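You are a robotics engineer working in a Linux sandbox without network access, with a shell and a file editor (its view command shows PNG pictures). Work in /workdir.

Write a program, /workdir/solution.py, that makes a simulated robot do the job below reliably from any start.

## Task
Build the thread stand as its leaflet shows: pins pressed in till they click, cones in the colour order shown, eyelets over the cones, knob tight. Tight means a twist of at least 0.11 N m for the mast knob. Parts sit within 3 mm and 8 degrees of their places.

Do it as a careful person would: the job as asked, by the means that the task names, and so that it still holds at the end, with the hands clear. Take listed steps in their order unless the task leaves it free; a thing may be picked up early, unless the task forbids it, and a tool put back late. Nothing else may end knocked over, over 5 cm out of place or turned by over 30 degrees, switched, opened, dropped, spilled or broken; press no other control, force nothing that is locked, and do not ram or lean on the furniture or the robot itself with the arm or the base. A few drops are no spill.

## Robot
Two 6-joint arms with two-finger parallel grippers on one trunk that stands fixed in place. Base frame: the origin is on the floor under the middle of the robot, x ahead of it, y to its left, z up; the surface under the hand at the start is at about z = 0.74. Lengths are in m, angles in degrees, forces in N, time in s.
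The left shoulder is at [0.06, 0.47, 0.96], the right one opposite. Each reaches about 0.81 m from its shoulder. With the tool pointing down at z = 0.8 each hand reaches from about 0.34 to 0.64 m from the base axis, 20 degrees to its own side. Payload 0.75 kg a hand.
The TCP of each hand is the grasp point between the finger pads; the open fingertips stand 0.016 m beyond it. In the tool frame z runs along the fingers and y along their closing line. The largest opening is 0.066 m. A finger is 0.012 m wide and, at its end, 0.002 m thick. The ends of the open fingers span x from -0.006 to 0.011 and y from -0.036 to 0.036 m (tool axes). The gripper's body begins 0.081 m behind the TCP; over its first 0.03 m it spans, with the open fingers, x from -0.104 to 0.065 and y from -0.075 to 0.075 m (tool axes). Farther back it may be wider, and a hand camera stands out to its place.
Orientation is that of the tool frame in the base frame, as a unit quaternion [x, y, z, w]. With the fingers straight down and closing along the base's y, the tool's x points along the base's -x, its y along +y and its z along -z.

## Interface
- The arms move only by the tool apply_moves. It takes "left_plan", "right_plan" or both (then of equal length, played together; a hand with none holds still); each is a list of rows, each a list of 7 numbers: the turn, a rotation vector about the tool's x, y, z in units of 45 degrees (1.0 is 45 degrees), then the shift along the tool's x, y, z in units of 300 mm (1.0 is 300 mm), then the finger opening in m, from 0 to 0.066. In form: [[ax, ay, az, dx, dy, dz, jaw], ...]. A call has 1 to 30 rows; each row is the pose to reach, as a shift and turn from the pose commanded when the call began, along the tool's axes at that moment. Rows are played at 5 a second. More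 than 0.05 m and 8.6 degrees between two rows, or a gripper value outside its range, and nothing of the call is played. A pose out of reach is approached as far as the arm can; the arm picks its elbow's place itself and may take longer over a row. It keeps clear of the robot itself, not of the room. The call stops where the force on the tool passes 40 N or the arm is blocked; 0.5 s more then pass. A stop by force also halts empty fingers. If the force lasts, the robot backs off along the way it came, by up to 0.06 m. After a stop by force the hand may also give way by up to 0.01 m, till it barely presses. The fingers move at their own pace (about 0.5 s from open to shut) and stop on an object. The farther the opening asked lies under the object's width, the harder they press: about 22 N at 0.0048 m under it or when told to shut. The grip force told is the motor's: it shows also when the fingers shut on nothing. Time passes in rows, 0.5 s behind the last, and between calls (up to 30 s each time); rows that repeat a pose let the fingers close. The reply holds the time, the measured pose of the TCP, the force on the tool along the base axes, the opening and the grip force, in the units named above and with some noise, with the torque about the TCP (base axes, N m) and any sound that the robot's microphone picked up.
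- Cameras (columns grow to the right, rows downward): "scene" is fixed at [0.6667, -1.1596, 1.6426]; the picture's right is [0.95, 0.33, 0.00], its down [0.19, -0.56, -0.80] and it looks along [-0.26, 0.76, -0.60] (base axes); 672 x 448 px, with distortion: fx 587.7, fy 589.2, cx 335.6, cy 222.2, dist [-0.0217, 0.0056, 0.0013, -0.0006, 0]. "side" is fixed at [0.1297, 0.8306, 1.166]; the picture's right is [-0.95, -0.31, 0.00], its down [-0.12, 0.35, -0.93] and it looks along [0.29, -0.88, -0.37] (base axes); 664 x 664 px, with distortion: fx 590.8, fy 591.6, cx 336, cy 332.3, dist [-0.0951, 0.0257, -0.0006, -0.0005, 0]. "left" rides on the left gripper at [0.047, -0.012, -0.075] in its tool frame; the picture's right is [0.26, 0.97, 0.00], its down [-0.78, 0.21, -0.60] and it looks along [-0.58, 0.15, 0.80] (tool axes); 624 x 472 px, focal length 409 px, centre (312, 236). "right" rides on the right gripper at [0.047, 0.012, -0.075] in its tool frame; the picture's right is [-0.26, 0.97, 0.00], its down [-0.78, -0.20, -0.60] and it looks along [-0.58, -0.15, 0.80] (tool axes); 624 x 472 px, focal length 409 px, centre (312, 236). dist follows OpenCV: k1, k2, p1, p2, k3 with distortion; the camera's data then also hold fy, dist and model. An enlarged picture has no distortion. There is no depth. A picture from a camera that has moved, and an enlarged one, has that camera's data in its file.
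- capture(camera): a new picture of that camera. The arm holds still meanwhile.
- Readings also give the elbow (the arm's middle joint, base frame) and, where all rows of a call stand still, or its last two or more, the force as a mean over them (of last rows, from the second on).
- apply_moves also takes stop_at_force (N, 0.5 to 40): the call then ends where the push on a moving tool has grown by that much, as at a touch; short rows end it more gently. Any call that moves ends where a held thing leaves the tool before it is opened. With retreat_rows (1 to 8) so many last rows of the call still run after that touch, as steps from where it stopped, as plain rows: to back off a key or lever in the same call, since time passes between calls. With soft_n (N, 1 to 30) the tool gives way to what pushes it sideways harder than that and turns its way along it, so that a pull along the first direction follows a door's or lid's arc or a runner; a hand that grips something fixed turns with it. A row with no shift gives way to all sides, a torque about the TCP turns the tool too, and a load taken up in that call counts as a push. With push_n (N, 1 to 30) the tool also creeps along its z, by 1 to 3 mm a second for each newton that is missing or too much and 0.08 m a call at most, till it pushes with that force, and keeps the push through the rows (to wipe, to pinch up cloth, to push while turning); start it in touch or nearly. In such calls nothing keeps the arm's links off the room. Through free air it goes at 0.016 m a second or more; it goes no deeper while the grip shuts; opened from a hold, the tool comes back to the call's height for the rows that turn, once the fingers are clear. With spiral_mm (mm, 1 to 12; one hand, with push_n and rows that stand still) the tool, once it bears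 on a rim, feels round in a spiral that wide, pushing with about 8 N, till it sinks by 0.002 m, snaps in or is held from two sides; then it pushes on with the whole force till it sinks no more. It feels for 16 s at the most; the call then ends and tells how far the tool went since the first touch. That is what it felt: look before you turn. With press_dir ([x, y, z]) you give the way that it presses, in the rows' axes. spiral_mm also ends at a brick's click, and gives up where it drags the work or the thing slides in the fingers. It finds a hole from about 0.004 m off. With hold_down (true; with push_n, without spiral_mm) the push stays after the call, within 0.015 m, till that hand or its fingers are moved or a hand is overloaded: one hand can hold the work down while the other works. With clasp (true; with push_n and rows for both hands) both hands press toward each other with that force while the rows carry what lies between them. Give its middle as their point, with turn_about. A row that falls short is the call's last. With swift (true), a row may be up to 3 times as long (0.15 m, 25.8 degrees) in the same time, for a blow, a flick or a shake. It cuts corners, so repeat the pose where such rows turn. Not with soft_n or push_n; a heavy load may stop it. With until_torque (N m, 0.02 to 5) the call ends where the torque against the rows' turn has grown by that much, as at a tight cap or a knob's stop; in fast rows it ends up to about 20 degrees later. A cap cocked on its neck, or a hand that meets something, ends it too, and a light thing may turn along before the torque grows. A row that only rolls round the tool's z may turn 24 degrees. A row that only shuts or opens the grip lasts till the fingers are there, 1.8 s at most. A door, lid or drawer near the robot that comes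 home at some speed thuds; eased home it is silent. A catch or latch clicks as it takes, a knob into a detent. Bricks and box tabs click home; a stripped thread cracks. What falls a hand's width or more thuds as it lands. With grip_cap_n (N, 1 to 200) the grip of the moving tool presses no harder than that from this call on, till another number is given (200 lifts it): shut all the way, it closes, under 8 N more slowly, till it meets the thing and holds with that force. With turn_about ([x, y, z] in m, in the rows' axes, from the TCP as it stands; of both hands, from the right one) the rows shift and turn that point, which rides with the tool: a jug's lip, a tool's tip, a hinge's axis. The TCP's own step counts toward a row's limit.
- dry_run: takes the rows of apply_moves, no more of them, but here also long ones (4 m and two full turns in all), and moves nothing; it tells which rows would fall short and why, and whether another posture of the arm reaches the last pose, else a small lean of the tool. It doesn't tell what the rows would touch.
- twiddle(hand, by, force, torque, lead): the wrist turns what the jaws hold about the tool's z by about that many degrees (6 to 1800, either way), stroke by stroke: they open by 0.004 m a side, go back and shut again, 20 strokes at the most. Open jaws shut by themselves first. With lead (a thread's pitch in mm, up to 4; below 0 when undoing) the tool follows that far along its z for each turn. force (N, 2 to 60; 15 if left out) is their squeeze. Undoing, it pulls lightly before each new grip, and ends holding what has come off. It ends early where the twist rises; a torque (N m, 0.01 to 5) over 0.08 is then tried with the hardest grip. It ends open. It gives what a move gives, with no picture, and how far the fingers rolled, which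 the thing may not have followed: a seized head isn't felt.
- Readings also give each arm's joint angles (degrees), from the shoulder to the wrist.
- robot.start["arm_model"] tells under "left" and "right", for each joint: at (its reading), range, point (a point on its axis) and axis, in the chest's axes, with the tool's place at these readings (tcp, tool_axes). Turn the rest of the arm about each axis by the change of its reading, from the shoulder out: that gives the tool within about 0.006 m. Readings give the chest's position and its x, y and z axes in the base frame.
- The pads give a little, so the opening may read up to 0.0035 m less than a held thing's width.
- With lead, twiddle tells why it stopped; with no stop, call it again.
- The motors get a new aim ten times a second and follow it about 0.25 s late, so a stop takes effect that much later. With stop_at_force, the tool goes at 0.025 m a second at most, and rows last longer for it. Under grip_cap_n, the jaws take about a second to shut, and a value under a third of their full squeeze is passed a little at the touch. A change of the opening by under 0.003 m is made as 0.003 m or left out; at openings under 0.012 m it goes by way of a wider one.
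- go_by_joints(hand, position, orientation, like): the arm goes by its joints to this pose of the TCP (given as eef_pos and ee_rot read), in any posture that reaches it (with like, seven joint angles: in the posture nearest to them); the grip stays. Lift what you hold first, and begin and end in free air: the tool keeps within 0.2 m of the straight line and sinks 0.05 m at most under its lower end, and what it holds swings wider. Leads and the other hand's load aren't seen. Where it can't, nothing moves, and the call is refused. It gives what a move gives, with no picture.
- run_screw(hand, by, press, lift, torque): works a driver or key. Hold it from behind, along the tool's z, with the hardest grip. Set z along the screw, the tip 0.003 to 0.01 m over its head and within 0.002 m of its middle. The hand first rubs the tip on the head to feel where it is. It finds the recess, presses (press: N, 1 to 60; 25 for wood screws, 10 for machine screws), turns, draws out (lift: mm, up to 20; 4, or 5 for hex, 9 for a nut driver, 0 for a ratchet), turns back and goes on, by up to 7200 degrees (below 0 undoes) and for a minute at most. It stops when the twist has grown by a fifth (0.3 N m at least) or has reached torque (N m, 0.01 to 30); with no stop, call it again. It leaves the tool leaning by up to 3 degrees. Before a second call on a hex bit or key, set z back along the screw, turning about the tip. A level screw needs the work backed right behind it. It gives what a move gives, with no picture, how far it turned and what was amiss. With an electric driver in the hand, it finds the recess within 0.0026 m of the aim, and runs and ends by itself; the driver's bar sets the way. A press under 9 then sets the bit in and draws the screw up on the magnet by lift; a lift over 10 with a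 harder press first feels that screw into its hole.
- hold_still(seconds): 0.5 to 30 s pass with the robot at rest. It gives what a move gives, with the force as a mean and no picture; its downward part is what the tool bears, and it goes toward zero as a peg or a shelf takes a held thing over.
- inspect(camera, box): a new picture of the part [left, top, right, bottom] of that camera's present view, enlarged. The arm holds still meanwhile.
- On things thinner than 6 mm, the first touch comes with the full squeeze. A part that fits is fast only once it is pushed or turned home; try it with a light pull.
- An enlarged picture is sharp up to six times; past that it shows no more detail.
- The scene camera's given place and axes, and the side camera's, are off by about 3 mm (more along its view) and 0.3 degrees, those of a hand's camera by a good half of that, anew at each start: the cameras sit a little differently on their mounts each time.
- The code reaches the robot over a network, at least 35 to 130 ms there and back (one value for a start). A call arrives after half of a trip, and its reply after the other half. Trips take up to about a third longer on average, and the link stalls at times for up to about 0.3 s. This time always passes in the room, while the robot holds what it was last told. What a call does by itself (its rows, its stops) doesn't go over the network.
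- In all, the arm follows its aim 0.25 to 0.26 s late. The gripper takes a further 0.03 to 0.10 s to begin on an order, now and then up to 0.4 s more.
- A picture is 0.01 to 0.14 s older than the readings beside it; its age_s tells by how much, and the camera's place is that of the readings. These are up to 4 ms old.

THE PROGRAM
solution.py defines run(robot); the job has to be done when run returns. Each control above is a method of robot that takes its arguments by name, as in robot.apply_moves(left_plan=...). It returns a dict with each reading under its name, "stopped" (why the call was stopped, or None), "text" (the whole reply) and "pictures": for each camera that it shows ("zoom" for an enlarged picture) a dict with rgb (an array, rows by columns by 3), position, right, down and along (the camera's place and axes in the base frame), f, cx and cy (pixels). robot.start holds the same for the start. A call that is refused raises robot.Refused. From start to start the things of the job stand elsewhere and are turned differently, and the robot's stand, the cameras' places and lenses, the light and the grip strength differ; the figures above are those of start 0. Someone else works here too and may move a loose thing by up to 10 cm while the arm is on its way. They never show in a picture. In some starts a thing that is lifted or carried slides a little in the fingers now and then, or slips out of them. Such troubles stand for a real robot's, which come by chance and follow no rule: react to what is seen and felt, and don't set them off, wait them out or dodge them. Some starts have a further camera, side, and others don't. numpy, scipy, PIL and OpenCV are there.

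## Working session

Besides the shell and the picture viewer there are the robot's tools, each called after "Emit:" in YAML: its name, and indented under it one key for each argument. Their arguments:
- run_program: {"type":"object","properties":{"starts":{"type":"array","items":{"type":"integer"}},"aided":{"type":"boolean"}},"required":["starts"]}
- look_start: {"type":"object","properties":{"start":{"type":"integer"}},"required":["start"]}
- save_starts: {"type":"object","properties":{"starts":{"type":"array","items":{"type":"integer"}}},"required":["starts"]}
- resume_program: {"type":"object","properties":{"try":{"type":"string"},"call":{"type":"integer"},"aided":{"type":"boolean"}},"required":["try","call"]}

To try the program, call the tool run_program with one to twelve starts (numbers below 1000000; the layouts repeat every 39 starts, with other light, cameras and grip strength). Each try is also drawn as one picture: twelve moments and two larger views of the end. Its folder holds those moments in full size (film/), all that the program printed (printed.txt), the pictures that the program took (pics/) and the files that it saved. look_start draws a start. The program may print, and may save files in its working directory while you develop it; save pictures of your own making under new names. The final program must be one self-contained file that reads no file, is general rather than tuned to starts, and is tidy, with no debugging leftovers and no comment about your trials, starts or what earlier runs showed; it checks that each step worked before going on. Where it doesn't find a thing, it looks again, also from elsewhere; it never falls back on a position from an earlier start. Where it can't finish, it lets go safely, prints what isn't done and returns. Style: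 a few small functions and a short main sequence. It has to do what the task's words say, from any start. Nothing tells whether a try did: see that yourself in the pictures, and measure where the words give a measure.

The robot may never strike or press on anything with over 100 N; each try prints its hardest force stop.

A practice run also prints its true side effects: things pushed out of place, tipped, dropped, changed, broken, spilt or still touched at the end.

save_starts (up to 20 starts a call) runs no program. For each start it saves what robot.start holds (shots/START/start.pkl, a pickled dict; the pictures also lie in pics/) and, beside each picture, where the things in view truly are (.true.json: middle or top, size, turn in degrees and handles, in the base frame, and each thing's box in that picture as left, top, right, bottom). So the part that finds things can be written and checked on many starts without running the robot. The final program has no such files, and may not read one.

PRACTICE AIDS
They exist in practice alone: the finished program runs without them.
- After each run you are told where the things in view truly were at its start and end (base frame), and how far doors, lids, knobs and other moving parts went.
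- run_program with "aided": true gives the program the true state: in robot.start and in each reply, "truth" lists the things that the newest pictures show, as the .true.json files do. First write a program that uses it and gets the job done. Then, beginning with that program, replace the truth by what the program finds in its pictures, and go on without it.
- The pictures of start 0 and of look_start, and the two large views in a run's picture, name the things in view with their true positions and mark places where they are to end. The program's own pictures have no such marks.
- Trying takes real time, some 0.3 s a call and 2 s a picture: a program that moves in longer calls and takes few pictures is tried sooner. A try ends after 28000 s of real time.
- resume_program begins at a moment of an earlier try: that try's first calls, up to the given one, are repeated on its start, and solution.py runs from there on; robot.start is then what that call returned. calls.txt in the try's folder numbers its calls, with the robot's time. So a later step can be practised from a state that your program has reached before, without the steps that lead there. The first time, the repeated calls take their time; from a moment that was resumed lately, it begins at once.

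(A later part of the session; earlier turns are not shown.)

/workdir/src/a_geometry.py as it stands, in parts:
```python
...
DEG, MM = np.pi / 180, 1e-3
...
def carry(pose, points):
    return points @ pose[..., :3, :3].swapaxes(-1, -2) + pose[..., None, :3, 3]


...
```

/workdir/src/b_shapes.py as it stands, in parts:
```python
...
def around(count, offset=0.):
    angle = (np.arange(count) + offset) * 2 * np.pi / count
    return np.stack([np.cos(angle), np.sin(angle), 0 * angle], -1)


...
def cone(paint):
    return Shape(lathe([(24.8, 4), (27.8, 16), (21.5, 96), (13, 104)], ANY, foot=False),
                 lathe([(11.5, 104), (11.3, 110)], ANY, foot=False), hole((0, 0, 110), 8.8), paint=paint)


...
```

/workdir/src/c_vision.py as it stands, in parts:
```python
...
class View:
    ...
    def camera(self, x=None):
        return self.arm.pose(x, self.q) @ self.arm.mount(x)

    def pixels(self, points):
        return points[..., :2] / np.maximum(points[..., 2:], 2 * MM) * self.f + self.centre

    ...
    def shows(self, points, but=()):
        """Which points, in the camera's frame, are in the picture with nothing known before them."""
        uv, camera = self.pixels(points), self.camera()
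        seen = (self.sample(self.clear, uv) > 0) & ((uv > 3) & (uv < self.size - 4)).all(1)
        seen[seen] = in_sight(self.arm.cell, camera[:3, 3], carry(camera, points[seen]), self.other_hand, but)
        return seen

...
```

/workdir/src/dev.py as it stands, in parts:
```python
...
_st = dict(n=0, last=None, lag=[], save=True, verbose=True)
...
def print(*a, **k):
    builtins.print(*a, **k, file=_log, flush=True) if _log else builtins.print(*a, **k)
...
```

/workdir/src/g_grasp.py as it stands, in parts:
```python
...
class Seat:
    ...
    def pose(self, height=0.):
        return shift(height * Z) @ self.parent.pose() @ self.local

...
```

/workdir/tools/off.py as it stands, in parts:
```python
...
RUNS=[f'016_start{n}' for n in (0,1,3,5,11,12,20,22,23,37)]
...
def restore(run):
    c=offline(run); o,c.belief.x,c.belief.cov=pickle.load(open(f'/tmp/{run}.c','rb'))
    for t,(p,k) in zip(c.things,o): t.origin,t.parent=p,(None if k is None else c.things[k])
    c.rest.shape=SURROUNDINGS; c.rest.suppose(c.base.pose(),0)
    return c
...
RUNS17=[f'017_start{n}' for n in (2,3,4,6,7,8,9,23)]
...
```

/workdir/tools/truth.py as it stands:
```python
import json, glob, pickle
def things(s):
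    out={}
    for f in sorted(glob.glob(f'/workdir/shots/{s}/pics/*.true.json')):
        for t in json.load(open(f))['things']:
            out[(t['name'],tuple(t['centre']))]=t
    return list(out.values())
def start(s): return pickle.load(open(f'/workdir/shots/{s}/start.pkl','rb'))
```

```bash
cd /workdir; cat src/h_handle.py; cat src/dev.py; cat exp/common.py; cat build.py
```

```text
# ---------------------------------------------------------------- handling

IN_HAND, ON_TABLE = np.array([2, .3, 2, .7, 3, .7]), np.array([3, 3, .2, .1, .1, 2])


def look(arms, thing, point, half):
    """Measures all that lies round a point, in whole and in enlarged pictures; tells whether a thing showed."""
    near = [other for other in thing.cell.parts if other is not thing and other.parent not in other.cell.arms
            and other.shape.distance(carry(inv(other.pose()), point[None])) < .09]
    views = [arm.snap() for arm in arms]
    shares = [[measure(view, other, .4) for other in (*near, thing)][-1] for view in views]
    thing.loosen(.4 * (IN_HAND if thing.parent in arms else ON_TABLE))
    views = [view.enlarged(point, half) for view in views] + views
    shares += [[measure(view, other, .4) for other in (*near, thing)][-1] for view in views[:len(arms)]]
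    shares += [measure(view, thing, .4) for view in views[len(arms):]]
    return max(shares) > 0


def watch(arm, thing, point):
    """Brings a free arm to where its camera sees a point across the other camera's line of sight."""
    cell, other, count, arm.jaw = arm.cell, arm.other, 600, OPEN
    turn, tilt, distance, right, down = cell.random.uniform((-1, -.2, .15, -.14, -.4), (1, 1.1, .36, .14, .15), (count, 5)).T
    tools = pointing(0 * Z, heading(point - arm.shoulder) + turn, tilt)
    cameras, rays = tools @ arm.mount(), unit(np.c_[right, down, np.ones(count)])
    tools = shift(point - carry(cameras, (rays * distance[:, None])[:, None])[:, 0]) @ tools
    q = solve(arm.root(), tools)
    fine = reachable(q)
    fine[fine] = clearance(arm, q[fine]) > .04
    eyes, hand = (tools @ arm.mount())[fine, :3, 3], body(other, other.joints(), other.gap, loaded=False)
    marks = point + np.concatenate([around(5) * .008 + Z * z for z in (.001, .012, .024)])
    own = unit(point - (other.pose() @ other.mount())[:3, 3])
    merits = [in_sight(cell, eye, marks, hand, [thing]).mean() * norm(np.cross(own, unit(point - eye))) ** 2
              * (1 - .5 * unit(point - eye)[2] ** 2) / (.2 + norm(point - eye)) for eye in eyes]
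    for k in np.argsort(merits)[:-4:-1]:
        with suppress(Trouble):
            go(arm, tools[fine][k])
            WATCH(arm, merits[k], eyes[k] - point)  # dev
            return True
    return False


def lower(arm, tool, slack):
    """Lowers the tool step by step till it's near a pose; gives how far above that it stops."""
    stalls, height = 0, (arm.pose() - tool)[2, 3]
    while stalls < 3 and height > slack:
        arm.slide(shift(max(height - .012, 0) * Z) @ tool, .1, push=-2.5 * stalls * Z, free=False)
        before, height = height, (arm.pose() - tool)[2, 3]
        stalls = stalls + 1 if height > before - 2 * MM else 0
        SHOW(arm, f'lower {height / MM:.1f}', tool)  # dev
    return height


def pick(arm, thing, grip):
    ways = HANDLING[thing.shape]
    hold = ways.turns[rate(arm, thing, thing.pose(), LIFT, ways.grips[[grip]]).argmin()] @ ways.grips[grip]
    arm.jaw = opening(thing, .016)
    go(arm, thing.pose() @ hold @ shift(-.05 * Z))
    thing.loosen(ON_TABLE * (1 if thing.pose()[2, 3] < TABLE + .003 else .2))
    if not look([arm], thing, (thing.pose() @ hold)[:3, 3], .03 + ways.width / 2):
        raise Trouble(f'the {thing.name} is not where it was')
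    tool = thing.pose() @ hold
    arm.settle(shift(.012 * Z) @ tool, (1.5 * MM, 5 * MM), legs=[(arm.line(shift(.017 * Z) @ tool), .5)])
    if lower(arm, shift(-.5 * MM * Z) @ tool, 1.5 * MM) > 4.5 * MM:
        raise Trouble(f'the fingers do not get round the {thing.name}')
    SEE(thing.cell, 'before grip', tool[:3, 3])  # dev
    arm.grip(0, grip_cap_n=ways.force)
    SHOW(arm, 'gripped')  # dev
    if not .8 * ways.width - 2 * MM < arm.gap < ways.width + 3 * MM:
        raise Trouble(f'the {thing.name} was missed')
    thing.suppose(arm.pose() @ inv(ways.grips[grip]), IN_HAND, arm)
    if not arm.slide(shift(LIFT * Z) @ arm.pose(), .35, free=False):
        raise Trouble(f'the {thing.name} could not be lifted')


def sight(arms, thing, seat, height):
    """Measures a thing against its seat; gives its height over it."""
    half = .018 + HANDLING[thing.shape].width / 2
    if not look(arms, thing, seat.pose(height)[:3, 3], half):
        raise Trouble(f'the {thing.name} is not where it should be')
    WHERE(thing, seat)  # dev
    return (thing.pose() - seat.pose())[2, 3]


def enter(arms, thing, seat, tool):
    """Sets a held thing just over its seat and lowers it, and again where it comes to rest on a rim."""
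    arm, height = arms[0], seat.depth
    for _ in range(15):
        thing.loosen(IN_HAND)
        sight(arms, thing, seat, height + .006)
        lean = seat.lean * (height == seat.depth)
        arm.settle(tool(height + 3 * MM, lean, .029 * lean), (seat.play, 3.5 * MM), thing.local()[:3, 3])
        if lean:
            lower(arm, tool(height - 3 * MM, lean, 5 * MM), 4.5 * MM)
            arm.slide(tool(height - 3 * MM, lean, -6 * MM), .08, free=False)
            arm.slide(tool(height - 6 * MM, 0, -4 * MM), .1, free=False)
        SEE(thing.cell, 'over mouth', seat.pose(height)[:3, 3])  # dev
        lower(arm, tool(max(height - 7 * MM, seat.drop)), 2 * MM)
        if not seat.depth:
            return
        thing.loosen(IN_HAND)
        if sight(arms, thing, seat, height) < max(height - 3.5 * MM, seat.drop + 3 * MM):
            height = seat.drop + lower(arm, tool(seat.drop), 2 * MM)
            if height < seat.drop + 4 * MM:
                return
        arm.slide(tool(height + .01), .3)
    raise Trouble(f'the {thing.name} does not go in')


def press(arm, tool):
    """Presses down harder and harder; tells whether something clicked."""
    for force in range(8, 44, 4):
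        arm.slide(tool, .08, push=-force * Z, free=False)
        SHOW(arm, f'press {force}', tool)  # dev
        if arm.reply.get('heard') or arm.reply['stopped']:
            break
    clicked = bool(arm.reply.get('heard'))
    arm.slide(shift(2 * MM * Z) @ arm.pose(), .08, free=False)
    return clicked


def put(arm, thing, seat):
    def tool(height, lean=0, ahead=0):
        return seat.pose(height) @ seat.leaning(arm, lean, ahead) @ turn @ inv(thing.local())

    turn = HANDLING[thing.shape].turns[rate_seat(arm, thing, seat, inv(thing.local())[None]).argmin()]
    go(arm, tool(seat.depth + .015, seat.lean))
    arms = [arm, arm.other] if seat.depth and watch(arm.other, thing, seat.pose(seat.depth)[:3, 3]) else [arm]
    enter(arms, thing, seat, tool)
    clicked = seat.clicks and press(arm, tool(0))
    SEE(thing.cell, 'lowered', seat.pose()[:3, 3])  # dev
    arm.grip(opening(thing, .006))
    thing.suppose(seat.pose(), (1, 1, 1.5, .5, .5, 1) if seat.depth else ON_TABLE, seat.parent)
    arm.slide(arm.pose() @ shift(-.05 * Z), .5)
    thing.cell.base.loosen((.7, .7, 0, 0, 0, .2))
    height = sight(arms, thing, seat, min(thing.shape.edges[:, 0, 2].max(), .1) * .7)
    if not (clicked if seat.clicks else height < 3 * MM):
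        raise Trouble(f'the {thing.name} is not home')
    if seat.depth:
        thing.suppose(seat.pose(), (seat.play / MM / 4, seat.play / MM / 4, .1, .3, .3, 1), seat.parent)


def install(things, goal):
    """Brings one of these like things to its seat, by way of a relay if need be."""
    cell, things = goal.parent.cell, [thing for thing in things if not thing.placed]
    for _ in range(4):
        thing, arm, grip, seat = plan(things, goal)
        if thing.parent is not arm:
            pick(arm, thing, grip)
        put(arm, thing, seat)
        park_both(arm.other)
        thing.placed, things = seat is goal, [thing]
        if thing.placed:
            return thing
    raise Trouble(f'the {things[0].name} is not in its place')
# development hooks (never part of the final file)
import pickle, os, time
np.set_printoptions(precision=3, suppress=True, linewidth=170)
_st = dict(n=0, last=None, lag=[], save=True, verbose=True)
def TRACE(view, uv, met, w): _st['last'] = (view, uv, met, w)
def NOTE(thing, share, change, after, least):
    last, _st['last'] = _st['last'], None
    if last is None or change is None:
        if _st['verbose']: print('   fit', thing.name, 'not in view')
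        return
    view, uv, met, w = last; _st['n'] += 1
    if _st['verbose']: print(f"   fit {_st['n']} {view.arm.side[0]} {thing.name} share {share:.2f} n {len(uv)} w {norm(w):.1f} d {(change[:3]/MM).round(1)} {(change[3:]/DEG).round(1)} sd {(np.sqrt(np.diag(after))/np.repeat([MM,DEG],3)).round(2)}", '' if share >= least else 'FAIL')
    if _st['save']:
        im = view.rgb[..., ::-1].copy()
        for p, m in zip(uv, met): cv2.circle(im, (int(p[0]*16), int(p[1]*16)), 14, (0, 255, 0) if m > .5 else (0, 0, 255), -1, cv2.LINE_AA, 4)
        cv2.putText(im, f"{_st['n']} {thing.name} {share:.2f}", (4, 465), 0, .7, (0, 255, 255), 2)
        os.makedirs('fits', exist_ok=True); cv2.imwrite(f"fits/{_st['n']:03d}.jpg", im)
def LAG(arm, wanted, ways, ok): pass
def SHOW(arm, tag='', goal=None):
    r = arm.reply; T = arm.pose()
    print(f"{r['time_s']:.1f} {arm.side[0]} {tag} p {(T[:3,3]/MM).round(1)}", '' if goal is None else f"err {((T-goal)[:3,3]/MM).round(1)} {(untwist(T@inv(goal))[3:]/DEG).round(1)}", 'F', arm.force, 'M', r[arm.side+'_moment'], 'gap', arm.gap, r[arm.side+'_finger_force'], r['stopped'] or '', {k: v for k, v in r.items() if not k.startswith(('left', 'right', 'chest')) and k not in ('text', 'pictures', 'truth', 'time_s', 'stopped')} or '')
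def TRUTH(reply, name): return [t for t in reply.get('truth', []) if name in t['name']]
def FIXED(robot, cam, P, half):
    pic = robot.start['pictures'][cam] if cam in robot.start.get('pictures', {}) else robot.capture(camera=cam)['pictures'][cam]
    Q = carry(inv(camera_pose(pic)), np.array([P], float))[0]; u, v = Q[:2]/Q[2]*pic['f']+[pic['cx'], pic['cy']]
    H, W = pic['rgb'].shape[:2]; k = half*pic['f']/Q[2]
    return robot.inspect(camera=cam, box=[float(x) for x in (max(0, u-k*W/H), max(0, v-k), min(W, u+k*W/H), min(H, v+k))])
import builtins
_log = open('log.txt', 'w') if 'runs' in os.getcwd() else None
def print(*a, **k):
    builtins.print(*a, **k, file=_log, flush=True) if _log else builtins.print(*a, **k)
def SIGHT(kept):
    if _st['verbose']: print('   sightings', [np.round(k, 3).tolist() for k in kept[:7]])
def ADOPT(thing, outcomes):
    if _st.get('adopt', True): print('   adopt', thing.name, [(round(float(o[0]), 2), ((o[1][:2, 3] + o[3][thing.slots][:2]) / MM).round().astype(int).tolist()) for o in outcomes[1:]])
def PLAN(cost, thing, arm, grip, seat, goal):
    _st['plan'] = cost; g = None if grip is None else HANDLING[thing.shape].grips[grip]
    if _st.get('plans', True): print(f"PLAN {thing.name} at {(thing.point()/MM).round()} {arm.side} cost {cost:.1f}", '' if g is None else f"tilt {np.arccos(-g[2,2])/DEG:.0f} off {g[1,3]/MM:.0f}", 'goal' if seat is goal else 'relay', (seat.local[:3,3]/MM).round())
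def WATCH(arm, merit, d): print(f'   watch {arm.side} merit {merit:.2f} az {heading(d)/DEG:.0f} el {np.arcsin(unit(d)[2])/DEG:.0f} dist {norm(d):.2f}')
def WHERE(thing, seat):
    slots = np.union1d(thing.ancestry(), seat.parent.ancestry()); T, _, S = thing.belief.predict(lambda x: inv(seat.parent.pose(x) @ seat.local) @ thing.pose(x), slots)
    R = T[:3, :3]; print('   where', thing.name, (T[:3, 3]/MM).round(1), 'lean', (T[:2, 2]/DEG).round(1), 'yaw', round(heading(T[:3, 0])/DEG, 1), 'sd', (np.sqrt(np.diag(R@S[:3, :3]@R.T))/MM).round(2), 'own', (thing.belief.x[thing.slots]/np.repeat([MM, DEG], 3)).round(1))
def SEE(cell, tag, P):
    if _st.get('see'):
        cam = 'side' if 'side' in _st.get('cams', ()) else 'scene'; r = FIXED(cell.robot, cam, P, .07); _st['n'] += 1
        im = r['pictures']['zoom']['rgb'][..., ::-1].copy(); cv2.putText(im, f"{_st['n']} {tag}", (4, 25), 0, .8, (0, 255, 255), 2); os.makedirs('see', exist_ok=True); cv2.imwrite(f"see/{_st['n']:03d}.jpg", im)
class Counting:
    def __init__(s,robot,n=0): s._r=robot; _st['calls']=n
    def __getattr__(s,k):
        v=getattr(s._r,k)
        if not callable(v) or k=='Refused': return v
        def f(**kw): _st['calls']+=1; return v(**kw)
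        return f
class _P(pickle.Pickler):
    def persistent_id(s,o):
        if isinstance(o,type) and o.__name__ in('Cell','Arm','Thing','Belief','View','Shape','Seat'): return ('class',o.__name__)
        if o is s.robot: return ('robot',)
        if isinstance(o,Shape):
            for k,v in list(globals().items())+list(CONES.items()):
                if v is o: return ('shape',k)
class _U(pickle.Unpickler):
    def persistent_load(s,p): return s.robot if p[0]=='robot' else CONES[p[1]] if p[1] in CONES else globals()[p[1]]
def save_state(c,name):
    with open(name+'.state','wb') as f: p=_P(f); p.robot=c.robot; p.dump((c,_st.get('calls')))
    print('STATE',name,'call',_st.get('calls'))
def load_state(robot,path,take=True):
    u=_U(open('/workdir/runs/'+path+'.state','rb')); u.robot=robot=Counting(robot); c,_st['calls']=u.load()
    if take:
        for a in c.arms: a.take(robot.start)
    return c
def gaze0(arm, P, dist, az, tilt, px=(0,-.3)):
    T = pointing(0*Z, az*DEG, tilt*DEG); C = T@arm.mount()
    return shift(np.array(P)-carry(C, unit(np.array([[*px,1.]]))*dist)[0])@T
def radial(arm,P): return heading(np.array(P)-arm.shoulder)/DEG
def zoom0(arm, P, half):
    Q = carry(inv(arm.pose()@arm.mount()), np.array([P]))[0]; u,v = Q[:2]/Q[2]*408.7+[312,236]; k=min(max(half*408.7/Q[2],40),235)
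    u=np.clip(u,k*1.32,624-k*1.32); v=np.clip(v,k,472-k)
    return arm.snap([max(0,u-k*1.32),max(0,v-k),min(624,u+k*1.32),min(472,v+k)])
def steps(c):
    on={}
    for k in (1,2,0,3): yield f'pin{k}', lambda: install(c.pins,Seat(c.base,(0,ROW[k],3.6),18.4,7,1,clicks=True))
    pin=lambda k: min(c.pins,key=lambda p:norm(p.point()-c.base.point((0,ROW[k],0))))
    for k in (1,2,0,3): yield f'pad{k}', lambda: install(c.pads,Seat(pin(k),(0,0,18.4),85,3,1.5))
    for k in (1,2,0,3): yield f'holder{k}', lambda: install(c.holders,Seat(pin(k),(0,0,26.4),77,3,1))
    yield 'bobbin', lambda: install([c.bobbin],Seat(c.base,PEG,18,10,.5))
    yield 'mast', lambda: install([c.mast],Seat(c.base,SOCKET-18*Z,18,1,1.5,lean=10))
    for k in (1,2,0,3): yield f'cone{k}', lambda: install([c.cones[[0,1,3,2][k]]],Seat(pin(k),(0,0,26.4),77,3,2))
    yield 'bar', lambda: install([c.bar],Seat(c.mast,(0,0,199),25,2,.5))
def go_on(robot,state,last,**st):
    st={**dict(save=True,verbose=True,see=True,adopt=False),**st}
    if state:
        c=load_state(robot,state)
        for p in c.pins:
            if p.placed: p.belief.x[p.slots[2]]=0
    else:
        c=Cell(Counting(robot)); _st.update(save=False,verbose=False,adopt=False); survey(c); save_state(c,'survey')
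    _st.update(st); _st.setdefault('cams',list(robot.start['pictures'])); begun=not state or state.endswith('survey')
    for name,step in steps(c):
        if begun:
            try: step()
            except Trouble as e: print('TROUBLE',name,e); save_state(c,'trouble'); return c
            save_state(c,name)
            if name==last: break
        begun=begun or state.endswith(name)
    return c
import sys, glob
final = sys.argv[1] == 'final'
text = ''.join(open(f).read() for f in sorted(glob.glob('/workdir/src/?_*.py')))
if final:
    text = ''.join(l for l in text.splitlines(True) if not l.rstrip().endswith('# dev'))
else:
    text += '\n\n' + open('/workdir/src/dev.py').read()
    for f in sys.argv[1:]:
        if f != 'dev': text += '\n\n' + open(f).read()
open('/workdir/solution.py', 'w').write(text)
compile(text, 'solution.py', 'exec'); print(len(text.splitlines()), 'lines')
```

```bash
cd /workdir; ls exp tools runs; cat exp/e15.py; echo ------; cat exp/e16.py; echo -----; cat exp/e13.py; cat tools/off.py; cat tools/feas.py; cat tools/log.sh; cat tools/fits.sh
```

```text
exp:
common.py
e1.py
e10.py
e11.py
e12.py
e13.py
e14.py
e15.py
e16.py
e2.py
e3.py
e4.py
e5.py
e6.py
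e7.py
e8.py
e9.py

runs:
003_start4
004_start4
005_start4
006_start4
007_start4
008_start4
009_start4
010_start4
011_start1
011_start2
011_start3
011_start5
012_start2
012_start3
013_start4
014_start4
015_start4
016_start0
016_start1
016_start11
016_start12
016_start20
016_start22
016_start23
016_start3
016_start37
016_start5
017_start2
017_start23
017_start3
017_start4
017_start6
017_start7
017_start8
017_start9
018_start4
019_start4
020_start4
021_start4
022_start4
023_start4
024_start4
025_start4
026_start4
027_start4
028_start4
029_start4
030_start4
031_start4
032_start4
033_start4
034_start4

tools:
__pycache__
an1.py
an10.py
an11.py
an12.py
an13.py
an14.py
an15.py
an16.py
an17.py
an18.py
an19.py
an2.py
an20.py
an21.py
an22.py
an23.py
an24.py
an25.py
an26.py
an27.py
an28.py
an29.py
an3.py
an30.py
an31.py
an32.py
an33.py
an4.py
an5.py
an6.py
an7.py
an8.py
an9.py
cam.py
dev.py
feas.py
fits.sh
kin.py
lib.py
log.sh
mock.py
mont.py
off.py
plates.json
plates.py
plot.py
plot2.py
shapefit.py
sub.py
truth.py
vis.py
def run(robot):
    c=load_state(robot,'032_start4/released'); _st.update(save=True,verbose=False,see=True,cams=['side'])
    thing=c.knob; arm=c.arms[0]; seat=Seat(c.mast,(0,0,211),13,0,.7)
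    thing.suppose(seat.pose(.007),(.2,.2,1,.3,.3,0),c.mast)
    hold=grips((0,0,7.5),[48])[0][0]
    def arc(a,b,dz=0,at=None):
        return solve(arm.root(),shift((thing.point() if at is None else at)+dz*Z)@spin(2,np.linspace(a,b,25)*DEG)@hold)
    for k in range(34):
        arm.grip(.04)
        arm.follow((arc(-88,14),.9),(arc(14,12)[::12],.1))
        c.mast.loosen((0,0,0,.3,.3,1)); thing.loosen((0,0,.4,0,0,0))
        view=arm.snap(); r=c.robot.inspect(camera='left',box=[200.,60.,430.,234.]); v2=View(arm,r['pictures']['zoom'])
        sh=[measure(v,t,.4) for v in (view,v2) for t in (c.bar,c.mast,thing)]
        tr={t['name'][-4:]:(t['middle'] if 'middle' in t else t.get('centre'),t.get('turn', t.get('yaw'))) for t in r.get('truth',[]) if t['name'] in('mast knob','mast','guide bar')}
        print(k,'shares',np.round(sh,2),'h',round((thing.pose()-seat.pose())[2,3]/MM,1),tr)
        goal=shift(thing.point())@spin(2,12*DEG)@hold
        if norm((goal-arm.pose())[:3,3])>2*MM: arm.settle(goal,(1.2*MM,2*MM))
        SHOW(arm,' at',goal)
        arm.grip(0,grip_cap_n=10)
        at=(arm.pose()@inv(hold))[:3,3]; at[:2]=thing.point()[:2]
        arm.follow((arc(12,-88,-.0015,at),.7),free=False)
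        lag=(arm.aim+arm.sag(arm.reading)-arm.reading)/DEG
        SHOW(arm,f' end lag {lag.round(2)}',shift(at)@spin(2,-88*DEG)@hold)
        if k%4==3: save_state(c,f's{k}')
        if arm.reply.get('heard'): break
    arm.grip(.04)
------
def run(robot):
    c=load_state(robot,'033_start4/s15'); _st.update(save=False,verbose=False,see=True,cams=['side'])
    thing=c.knob; arm=c.arms[0]; seat=Seat(c.mast,(0,0,211),13,0,.7)
    hold=grips((4,0,8),[48])[0][0]
    def arc(a,b,dz=0,at=None):
        return solve(arm.root(),shift((thing.point() if at is None else at)+dz*Z)@spin(2,np.linspace(a,b,25)*DEG)@hold)
    levels=[.05]*4+[.1,.1,.15,.2,.2,.3,.4,.5,.7,1.,1.]; n=0
    for k in range(22):
        arm.grip(.04)
        a=heading(arm.pose()[:3,2])/DEG
        arm.follow((arc(a,14),.9),(arc(14,12)[::12],.1))
        c.mast.loosen((0,0,0,.3,.3,1)); thing.loosen((0,0,.4,0,0,0))
        r=c.robot.inspect(camera='left',box=[150.,20.,480.,270.]); v2=View(arm,r['pictures']['zoom'])
        sh=[measure(v2,t,.4) for t in (c.bar,thing)]
        tr={t['name'][-4:]:(t['middle'] if 'middle' in t else t.get('centre'),t.get('turn', t.get('yaw'))) for t in r.get('truth',[]) if t['name'] in('mast knob','mast','guide bar')}
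        print(k,'shares',np.round(sh,2),'h',round((thing.pose()-seat.pose())[2,3]/MM,1),tr)
        if n==len(levels): break
        goal=shift(thing.point())@spin(2,12*DEG)@hold
        if norm((goal-arm.pose())[:3,3])>2*MM: arm.settle(goal,(1.2*MM,2*MM))
        arm.grip(0,grip_cap_n=200)
        at=(arm.pose()@inv(hold))[:3,3]; at[:2]=thing.point()[:2]; m0=arm.reply['left_moment']
        ok=arm.follow((arc(12,-88,-.0015,at),.5),free=False,until_torque=levels[n]); 
        print('level',levels[n],'turned',round(12-heading(arm.pose()[:3,2])/DEG,1),m0,arm.reply['left_moment'],arm.reply['stopped'],arm.reply.get('heard'))
        n+=1
        if arm.reply.get('heard'): n=len(levels)
-----
def run(robot):
    c=load_state(robot,'030_start4/bar'); _st.update(save=True,verbose=True,see=True,cams=['side'])
    thing=c.knob; arm=c.arms[0]; seat=Seat(c.mast,(0,0,211),13,0,.7)
    pick(arm,thing,4)
    def tool(height,az): 
        L=thing.local(); T=inv(L); a0=heading(T[:3,2])
        return shift(seat.pose(height)[:3,3])@spin(2,az*DEG-a0)@T
    go(arm,tool(.028,12))
    watch(arm.other,thing,seat.pose(.013)[:3,3]); arms=[arm,arm.other]
    def see(tag):
        SHOW(arm,tag); thing.loosen(IN_HAND); sight(arms,thing,seat,.016)
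    see('over')
    arm.settle(tool(.016,12),(.7*MM,2.5*MM),thing.local()[:3,3]); see('settled')
    save_state(c,'over')
    lower(arm,tool(.008,12),3*MM); see('lowered')
    save_state(c,'lowered')
exec(open('/workdir/tools/lib.py').read())
from truth import things as true_things
def offline(run):
    n=int(run.split('start')[-1]); c=Cell(Fake(n)); side={a.side:a for a in c.arms}; c.views=[]
    for f in sorted(glob.glob(f'/workdir/runs/{run}/pics/*.png')):
        h=f.split('_')[-1][:-4]
        if h in side and '/000_' not in f: c.views.append(View(side[h],load_pic(f)))
    for v in c.views: v.other_hand=(np.zeros((1,3)),np.zeros(1))
    c.more=c.views[18:]; c.views=c.views[:18]
    for a in c.arms: calibrate(a,[v for v in c.views if v.arm is a])
    [v.mask_fingers() for v in c.more]
    c.truth=true_things(n); return c
RUNS=[f'016_start{n}' for n in (0,1,3,5,11,12,20,22,23,37)]
zone=lambda p:(p[:,0]>.15)&(p[:,0]<.82)&(abs(p[:,1])<.66)
def paint_of(views,t):
    pts=probes(t.shape,np.eye(4),np.random.default_rng(0)); out=[]
    for v in views:
        uv=v.pixels(carry(inv(v.camera())@t.pose(),pts)); ok=v.sample(v.clear,uv)>0
        if ok[:24].sum()>12 and ok[24:45].sum()>12:
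            f=v.tones(uv); out.append(np.median(f[:24][ok[:24]],0)-np.median(f[24:45][ok[24:45]],0))
    return np.array(out)
def restore(run):
    c=offline(run); o,c.belief.x,c.belief.cov=pickle.load(open(f'/tmp/{run}.c','rb'))
    for t,(p,k) in zip(c.things,o): t.origin,t.parent=p,(None if k is None else c.things[k])
    c.rest.shape=SURROUNDINGS; c.rest.suppose(c.base.pose(),0)
    return c
def overlay(v,things):
    im=v.rgb[...,::-1].copy()
    for t in things:
        for p in v.edges(t,inv(v.camera())@t.pose())[1]: cv2.circle(im,(int(p[0]*16),int(p[1]*16)),10,(0,255,255),-1,cv2.LINE_AA,4)
    return im
def errors(c):
    A,B,N=[],[],[]
    for t in c.truth:
        if t['name'] in('mast','spool pin'): continue
        p=min(((k.point((-28.9,0,0)) if k is c.bar else k.point())[:2] for k in c.things if t['name'].split()[-1]==k.name.split()[-1]),key=lambda p:norm(p-t['centre'][:2])); A.append(p); B.append(t['centre'][:2]); N.append(t['name'].split()[-1][:3])
    A,B=np.array(A)@[1,1j],np.array(B)@[1,1j]; ok=abs(A-B)<.05; a,b=A-A[ok].mean(),B-B[ok].mean(); r=(b*a.conj())[ok].sum(); r/=abs(r)
    return ' '.join(f'{n}{e:.1f}' for n,e in zip(N,abs(a*r-b)/MM))+f' | turn {np.angle(r)/DEG:.2f}'
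RUNS17=[f'017_start{n}' for n in (2,3,4,6,7,8,9,23)]
def store(c,run): pickle.dump(([(t.origin,t.parent and c.things.index(t.parent)) for t in c.things],c.belief.x,c.belief.cov),open(f'/tmp/{run}.c','wb'))
exec(open('/workdir/exp/common.py').read())
def state(path): return load_state(Fake(int(path.split('/')[0].split('start')[1])),path,take=False)
exec(open('/workdir/tools/off.py').read())
import json
_st['verbose']=False
PLATE={int(k):v for k,v in json.load(open('/workdir/tools/plates.json')).items()}
def true_cell(n):
    c=Cell(Fake(n)); T=true_things(n); by=lambda s:[t for t in T if t['name']==s]
    bx,by_=PLATE[n]; c.base.suppose(shift([bx,by_,TABLE]),0); c.rest.shape=SURROUNDINGS; c.rest.suppose(c.base.pose(),0)
    c.leaflet.suppose(c.base.pose()@shift([.15,.02,.005])@spin(1,30*DEG),0)
    at=lambda t:shift([*t['centre'][:2],TABLE])
    for g,s in((c.pads,'felt pad'),(c.holders,'cone holder'),(c.cones,'overlock cone'),([c.bobbin],'wound bobbin')):
        for k,t in zip(g,by(s)): k.suppose(at(t),0)
    t=by('guide bar')[0]; c.bar.suppose(at(t)@spin(2,(t['yaw']+90)*DEG)@shift(.0289*X),0)
    t=by('mast')[0]; c.rack.suppose(at(t)@spin(2,(t['yaw']+90)*DEG)@shift(.1*Y),0); c.mast.suppose(c.rack.pose()@shift([0,-.1,.004]),0,c.rack)
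    for k,p in enumerate(c.pins): p.suppose(c.rack.pose()@shift([0,.1-.05*k,.004]),0,c.rack)
    r=np.random.default_rng(n)
    while True:
        p=c.base.point((r.uniform(-200,-80),r.uniform(-330,200),0))
        if c.vacant(p[None])>.035: break
    c.knob.suppose(shift(p),0)
    for a in c.arms: a.reading=solve(a.root(),outlook(a,*OUTLOOKS[-1]))
    return c
_st['plans']=False
def bring(c,things,seat,out):
    for hop in range(3):
        try: t,arm,g,s=plan(things,seat)
        except Trouble:
            t=things[0]; why=[int(np.isfinite(rate(a,t,t.pose(),.045)).any()) for a in c.arms]+[int(np.isfinite(rate_seat(a,t,seat)).any()) for a in c.arms]
            out.append(f'**{t.name.split()[-1]}{why}**'); t.suppose(seat.pose(),0,seat.parent); return t
        things=[t]; cost=_st['plan']
        t.suppose(s.pose(),0,s.parent); tilt=np.arccos(-HANDLING[t.shape].grips[g][2,2])/DEG
        out.append(f"{t.name.split()[-1][:3]}:{arm.side[0]}{tilt:.0f}/{cost:.1f}{'' if s is seat else '>'}{'*'*int(cost>(4 if s is seat else 8))}")
        if s is seat: return t
    out.append('**LOOP**'); t.suppose(seat.pose(),0,seat.parent); return t
def whole(n):
    c=true_cell(n); out=[]; t0=time.process_time()
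    for group,z,depth,drop,order in((c.pins,3.6,18.4,0,ORD[0]),(c.pads,22,85,3,ORD[1]),(c.holders,30,77,3,ORD[2])):
        left=list(group)
        for k in order: left.remove(bring(c,left,Seat(c.base,(0,ROW[k],z),depth,drop),out))
    bring(c,[c.bobbin],Seat(c.base,PEG,18,10),out); bring(c,[c.mast],Seat(c.base,SOCKET-18*Z,18),out)
    for k in ORD[3]: bring(c,[c.cones[k]],Seat(c.base,(0,ROW[k],30),77,3),out)
    bring(c,[c.bar],Seat(c.mast,(0,0,199),25,2),out); bring(c,[c.knob],Seat(c.mast,(0,0,221),3),out)
    print(n,PLATE[n],' '.join(o for o in out if ALL or '*' in o),sum('>' in o for o in out),'relays',f'{time.process_time()-t0:.0f}s',flush=True)
ORD=[[1,2,0,3]]*4; ALL=False
if __name__=='__main__':
    ALL=len(sys.argv)<6
    for n in map(int,sys.argv[1:]): whole(n)
#!/bin/bash
# brief log: drops good fits and the force columns
grep -v "not in view" /workdir/runs/$1/log.txt | awk '!/^   fit/ || /FAIL/' | sed -E 's/ M \[[^]]*\]//; s/ +/ /g; s/ sd \[[^]]*\]//' | cut -c1-${2:-170}
#!/bin/bash
# fits.sh RUN pattern count cols scale [extra files] -> view/a.png
cd /workdir; R=$1; P=$2; N=$3; C=$4; S=$5; shift 5
F=$(grep -E "fit [0-9]+ .*$P" runs/$R/log.txt | tail -$N | awk -v r=$R '{printf "runs/%s/fits/%03d.jpg ", r, $2}')
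python tools/mont.py view/a.png $C $S $F "$@"
```

View /workdir/start0/pics/000_scene.png

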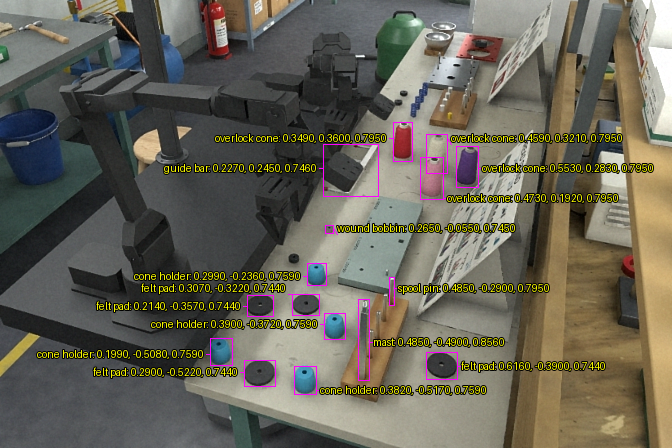

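```bash
cd /workdir; cat tools/an33.py; cat tools/lib.py; ls /tmp/*.c; ls view | head -50
```

```text
exec(open('/workdir/tools/shapefit.py').read())
out,P=pickle.load(open('/workdir/runs/018_start4/close.pkl','rb')); ims=[]
print(untwist(inv(P['rack'])@P['mast']),untwist(P['rack']))
from truth import things
print([(t['name'],t['size']) for t in things(4) if t['name'] in('guide bar','mast')])
ims+=shapefit([Still(o) for o in out[:2]],lambda r,h,a,b,c:Shape(lathe([(r,a),(r,h)],ANY),(lathe([(b,0),(b,1)],DARK)[0][:23],[],[]),hole((0,0,h),c,tint=ANY)),[12.2,14,4,9,3.3],np.array([1,2,2,2,.5]),P['knob'],(1,1,.2,.1,.1,.01),(18,10,7,5,4))
def bar(w,l,h,aw,z1,r,e1,sq):
    return Shape(block((-w,-l,0),(w,l,h),ANY,foot=False),hole((0,0,h),sq,square=True,tint=ANY),*(block((-53,y-aw,0),(-w,y+aw,z1),ANY,foot=False) for y in ROW),*(lathe([(r,0),(r,e1)],ANY,(-60,y,0)) for y in ROW))
T=shift([P['guide bar'][0,3]-.027,P['guide bar'][1,3]-.095,TABLE])@spin(2,5.5*DEG)
ims+=shapefit([Still(o,50) for o in out[2:6]],bar,[9,140,12,3.5,5,7,6,4.2],np.array([1,2,1,1,2,1,2,.5]),T,(1.5,1.5,.3,.1,.1,.4))
mont(ims,3,'view/a.png',.8)
import glob,sys,pickle
for f in sorted(glob.glob('/workdir/src/?_*.py'))+['/workdir/src/dev.py']: exec(compile(open(f).read(),f,'exec'))
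sys.path.insert(0,'/workdir/tools'); from mont import mont
import json
def load_pic(f):
    d=json.load(open(f[:-4]+'.json')); d['rgb']=cv2.imread(f)[...,::-1].copy(); return d
class Fake:
    def __init__(s,n): s.start=pickle.load(open(f'/workdir/shots/{n}/start.pkl','rb'))
_st['save']=False
/tmp/016_start0.c
/tmp/016_start1.c
/tmp/016_start11.c
/tmp/016_start12.c
/tmp/016_start20.c
/tmp/016_start22.c
/tmp/016_start23.c
/tmp/016_start3.c
/tmp/016_start37.c
/tmp/016_start5.c
/tmp/017_start2.c
/tmp/017_start23.c
/tmp/017_start3.c
/tmp/017_start4.c
/tmp/017_start6.c
/tmp/017_start7.c
/tmp/017_start8.c
/tmp/017_start9.c
a.png
b.png
cal.pkl
```

```bash
cd /workdir; cat > tools/an34.py <<'EOF'
exec(open('/workdir/tools/off.py').read())
_st['verbose']=False
ims=[]
for run in RUNS17:
    c=restore(run)
    # rectify the leaflet's lower right part from best views
    ys,zs=np.meshgrid(np.arange(-40,-215,-.5),np.arange(90,0,-.5))
    P=np.stack([0*ys,ys,zs],-1)*MM
    best=[]
    for v in c.views:
        Q=carry(inv(v.camera())@c.leaflet.pose(),P.reshape(-1,3))
        ok=v.shows(Q[::97],[c.leaflet]).mean()
        uv=v.pixels(Q).reshape(P.shape[:2]+(2,))
        area=abs(np.cross(uv[-1,0]-uv[0,0],uv[0,-1]-uv[0,0]))
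        best.append((ok**4*area,cv2.remap(v.rgb,uv.astype(np.float32),None,cv2.INTER_CUBIC)[...,::-1]))
    best.sort(key=lambda b:-b[0]); print(run,[round(b[0]) for b in best[:6]])
    ims+=[b[1] for b in best[:3]]
cv2.imwrite('view/a.png',np.vstack([np.hstack(ims[k:k+3]) for k in range(0,15,3)]))
EOF
python tools/an34.py
```

```text
017_start2 [10585, 8824, 4355, 1862, 707, 130]
017_start3 [14876, 12367, 5615, 1001, 279, 232]
017_start4 [7790, 6438, 5022, 3423, 37, 10]
017_start6 [13243, 11669, 9340, 6057, 5612, 213]
017_start7 [13877, 13331, 8719, 7160, 3472, 1849]
017_start8 [8460, 7303, 7116, 4182, 1438, 39]
017_start9 [9635, 9619, 5409, 484, 286, 13]
017_start23 [12498, 7979, 4265, 1253, 509, 6]/workdir/tools/an34.py:14: DeprecationWarning: Arrays of 2-dimensional vectors are deprecated. Use arrays of 3-dimensional vectors instead. (deprecated in NumPy 2.0)
  area=abs(np.cross(uv[-1,0]-uv[0,0],uv[0,-1]-uv[0,0]))
```

View /workdir/view/a.png

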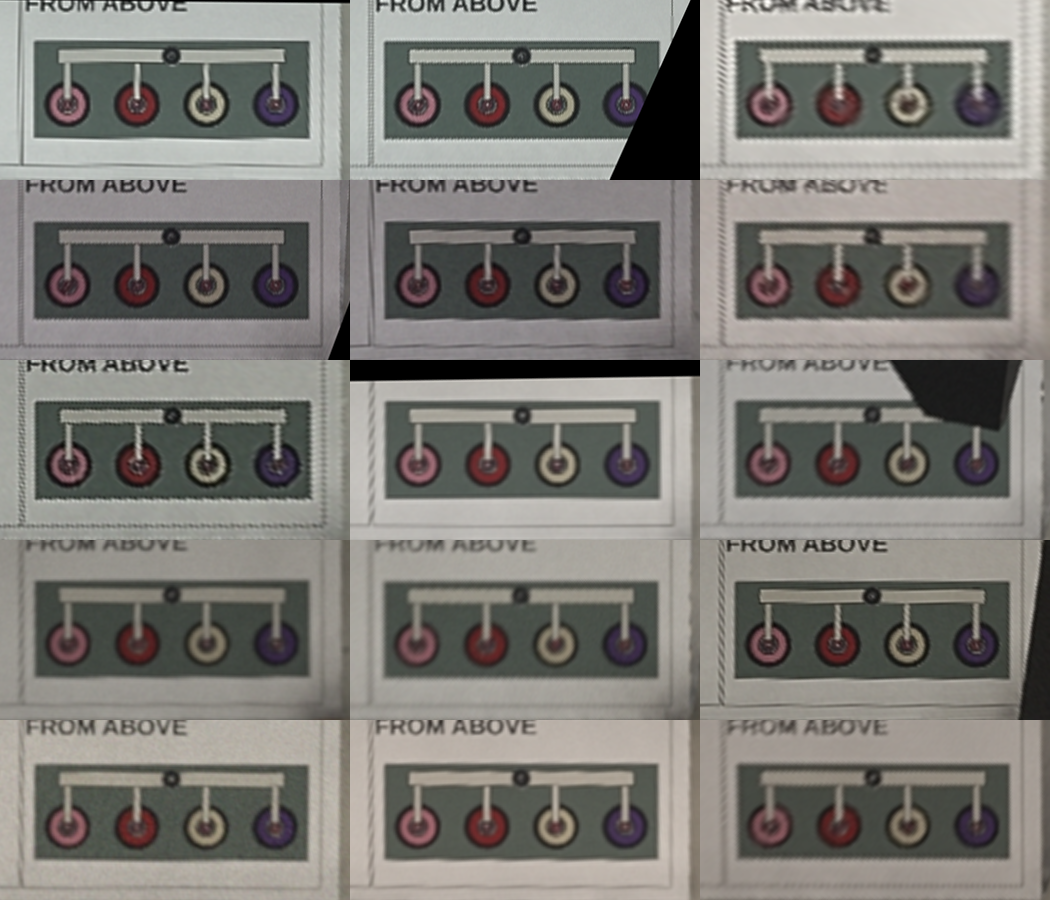

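```bash
cd /workdir; cat > tools/an34.py <<'EOF'
exec(open('/workdir/tools/off.py').read())
from itertools import permutations
_st['verbose']=False
def colour_order(cell, views):
    rings = (np.outer(-74 - 34.5 * np.arange(4), Y)[:, None] + 38 * Z + 7 * np.roll(around(16), 1, 1)) * MM
    tones = np.full((len(views), 64, 3), np.nan)
    for view, tone in zip(views, tones):
        points = carry(inv(view.camera()) @ cell.leaflet.pose(), rings.reshape(-1, 3))
        seen = view.shows(points, [cell.leaflet])
        tone[seen] = view.tones(view.pixels(points[seen]))
    tones = np.nanmedian(tones.reshape(-1, 4, 16, 3), (0, 2))
    paints = np.array([cone.shape.paint for cone in cell.cones])
    costs=sorted((round(norm(tones - tones.mean(0) - paints[list(p)] + paints.mean(0)),2),p) for p in permutations(range(4)))
    print(tones.round(2).tolist(), costs[:2])
for run in RUNS17+RUNS:
    c=restore(run)
    if c.leaflet.known: colour_order(c,c.views)
EOF
python tools/an34.py 2>&1 | cut -c1-220
```

```text
[[-0.18, 0.31, -0.12], [-0.79, 0.7, -0.09], [0.0, 0.03, 0.07], [-0.69, 0.19, -0.45]] [(np.float64(0.46), (0, 1, 3, 2)), (np.float64(0.75), (3, 1, 0, 2))]
[[-0.31, 0.31, -0.13], [-0.91, 0.73, -0.09], [-0.15, 0.03, 0.07], [-0.82, 0.19, -0.43]] [(np.float64(0.45), (0, 1, 3, 2)), (np.float64(0.74), (3, 1, 0, 2))]
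[[-0.27, 0.31, -0.12], [-0.87, 0.69, -0.07], [-0.09, 0.03, 0.07], [-0.78, 0.17, -0.42]] [(np.float64(0.48), (0, 1, 3, 2)), (np.float64(0.76), (3, 1, 0, 2))]
[[-0.25, 0.32, -0.13], [-0.84, 0.69, -0.08], [-0.06, 0.03, 0.06], [-0.77, 0.18, -0.45]] [(np.float64(0.48), (0, 1, 3, 2)), (np.float64(0.77), (3, 1, 0, 2))]
[[-0.2, 0.31, -0.13], [-0.68, 0.62, -0.08], [0.01, 0.02, 0.06], [-0.59, 0.15, -0.41]] [(np.float64(0.53), (0, 1, 3, 2)), (np.float64(0.8), (3, 1, 0, 2))]
[[-0.33, 0.29, -0.14], [-0.92, 0.7, -0.09], [-0.11, 0.01, 0.04], [-0.83, 0.18, -0.46]] [(np.float64(0.45), (0, 1, 3, 2)), (np.float64(0.74), (3, 1, 0, 2))]
[[-0.3, 0.32, -0.13], [-0.91, 0.74, -0.09], [-0.16, 0.03, 0.06], [-0.87, 0.18, -0.44]] [(np.float64(0.45), (0, 1, 3, 2)), (np.float64(0.74), (3, 1, 0, 2))]
[[-0.25, 0.32, -0.13], [-0.79, 0.67, -0.06], [-0.06, 0.03, 0.07], [-0.73, 0.18, -0.43]] [(np.float64(0.49), (0, 1, 3, 2)), (np.float64(0.77), (3, 1, 0, 2))]
Traceback (most recent call last):
  File "/workdir/tools/an34.py", line 16, in <module>
    c=restore(run)
  File "<string>", line 24, in restore
ValueError: too many values to unpack (expected 2)
```

```bash
cd /workdir; cat tools/truth.py; cat > tools/an35.py <<'EOF'
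exec(open('/workdir/tools/off.py').read())
PL={int(k):v for k,v in json.load(open('/workdir/tools/plates.json')).items()}
for n in range(39):
    T=true_things(n); o=[]
    for s in ('wound bobbin','mast knob','guide bar','mast'):
        o.append(s.split()[-1]+str([((np.array(t['centre'][:2])-PL[n])/MM).round().astype(int).tolist() for t in T if t['name']==s]))
    print(n,PL[n],*o)
EOF
python tools/an35.py
```

```text
import json, glob, pickle
def things(s):
    out={}
    for f in sorted(glob.glob(f'/workdir/shots/{s}/pics/*.true.json')):
        for t in json.load(open(f))['things']:
            out[(t['name'],tuple(t['centre']))]=t
    return list(out.values())
def start(s): return pickle.load(open(f'/workdir/shots/{s}/start.pkl','rb'))
0 [0.392, -0.064] bobbin[[-127, 9]] knob[] bar[[-165, 309]] mast[[93, -426]]
1 [0.492, 0.035] bobbin[[-74, 31]] knob[] bar[[-147, 273]] mast[[81, -413]]
2 [0.442, -0.064] bobbin[[112, 17]] knob[] bar[[-84, 403]] mast[[78, -464]]
3 [0.492, -0.015] bobbin[[-197, 139]] knob[] bar[[-150, 392]] mast[[59, -415]]
4 [0.492, 0.085] bobbin[[-121, 74]] knob[] bar[[-135, 326]] mast[[92, -425]]
5 [0.492, -0.015] bobbin[[-131, -166]] knob[] bar[[-123, 238]] mast[[93, -425]]
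6 [0.442, 0.035] bobbin[[-84, 78]] knob[] bar[[-92, 343]] mast[[93, -425]]
7 [0.392, 0.035] bobbin[[120, -133]] knob[] bar[[-124, 199]] mast[[86, -456]]
8 [0.492, -0.015] bobbin[[-124, 51]] knob[] bar[[-159, 257]] mast[[76, -412]]
9 [0.492, -0.015] bobbin[[-186, 204]] knob[] bar[[-109, 269]] mast[[82, -422]]
10 [0.492, -0.015] bobbin[[-189, -225]] knob[] bar[[-155, 268]] mast[[93, -425]]
11 [0.492, 0.035] bobbin[[115, 84]] knob[] bar[[-149, 308]] mast[[85, -408]]
12 [0.492, 0.035] bobbin[[124, -74]] knob[] bar[[-124, 295]] mast[[97, -442]]
13 [0.492, -0.015] bobbin[[-188, -195]] knob[] bar[[-161, 308]] mast[[93, -425]]
14 [0.442, 0.135] bobbin[[-114, -79]] knob[] bar[[-138, 193]] mast[[93, -425]]
15 [0.442, 0.035] bobbin[[-137, 212]] knob[] bar[[-38, 447]] mast[[91, -422]]
16 [0.442, -0.064] bobbin[[106, -22]] knob[] bar[[-147, 256]] mast[[93, -426]]
17 [0.442, 0.085] bobbin[[-90, -147]] knob[] bar[[-157, 199]] mast[[93, -425]]
18 [0.492, -0.015] bobbin[[-74, -26]] knob[] bar[[-133, 191]] mast[[93, -425]]
19 [0.442, 0.035] bobbin[[113, -94]] knob[] bar[[-121, 396]] mast[[93, -425]]
20 [0.492, -0.015] bobbin[[-176, -18]] knob[] bar[[-158, 295]] mast[[94, -452]]
21 [0.442, 0.035] bobbin[[-109, 10]] knob[] bar[[-162, 268]] mast[[94, -413]]
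22 [0.492, -0.015] bobbin[[-198, 43]] knob[] bar[[-136, 262]] mast[[94, -419]]
23 [0.492, 0.085] bobbin[[136, -45]] knob[] bar[[-136, 264]] mast[[53, -463]]
24 [0.442, -0.015] bobbin[[124, -30]] knob[] bar[[-123, 237]] mast[[83, -430]]
25 [0.442, 0.035] bobbin[[-157, -135]] knob[] bar[[-146, 301]] mast[[80, -427]]
26 [0.442, 0.085] bobbin[[-100, -80]] knob[] bar[[-99, 340]] mast[[93, -425]]
27 [0.492, -0.015] bobbin[[-127, 99]] knob[] bar[[-160, 301]] mast[[153, -459]]
28 [0.542, 0.085] bobbin[[-94, -142]] knob[] bar[[-141, 294]] mast[[90, -464]]
29 [0.492, 0.035] bobbin[[-116, -87]] knob[] bar[[-71, 384]] mast[[108, -453]]
30 [0.442, 0.035] bobbin[[-136, 108]] knob[] bar[[-119, 290]] mast[[93, -425]]
31 [0.442, 0.035] bobbin[[-107, 16]] knob[] bar[[-154, 228]] mast[[89, -415]]
32 [0.492, -0.015] bobbin[[-177, 75]] knob[] bar[[-147, 281]] mast[[107, -466]]
33 [0.492, 0.035] bobbin[[-143, -27]] knob[] bar[[-113, 285]] mast[[93, -425]]
34 [0.442, 0.135] bobbin[[-126, -74]] knob[] bar[[-116, 322]] mast[[98, -451]]
35 [0.492, 0.085] bobbin[[-194, -31]] knob[] bar[[-141, 250]] mast[[79, -439]]
36 [0.442, 0.035] bobbin[[-171, 79]] knob[] bar[[-162, 257]] mast[[95, -435]]
37 [0.492, 0.085] bobbin[[-144, -42]] knob[] bar[[-152, 315]] mast[[93, -425]]
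38 [0.542, 0.085] bobbin[[-25, 233]] knob[] bar[[-166, 270]] mast[[37, -409]]
```

```bash
cd /workdir; df -h . /tmp | cat; du -sh runs; du -sh runs/030_start4/* | sort -h | tail -5; free -m; cat tools/sub.py; tail -3 runs/030_start4/calls.txt; cat runs/030_start4/printed.txt | tail -20
```

```text
Filesystem      Size  Used Avail Use% Mounted on
/dev/vda        252G  2.9G   79G   4% /
/dev/vda        252G  2.9G   79G   4% /
1.2G	runs
1.2M	runs/030_start4/film.png
1.7M	runs/030_start4/see
3.4M	runs/030_start4/film
28M	runs/030_start4/fits
58M	runs/030_start4/pics
               total        used        free      shared  buff/cache   available
Mem:            3984         344        3406          13         458        3640
Swap:              0           0           0
def sub(f,a,b,n=1):
    f='/workdir/'+f; s=open(f).read(); assert a in s,(f,a); open(f,'w').write(s.replace(a,b) if n==0 else s.replace(a,b,n))
960 1321.1 s inspect
961 1325.5 s apply_moves
962 1329.4 s apply_moves
```

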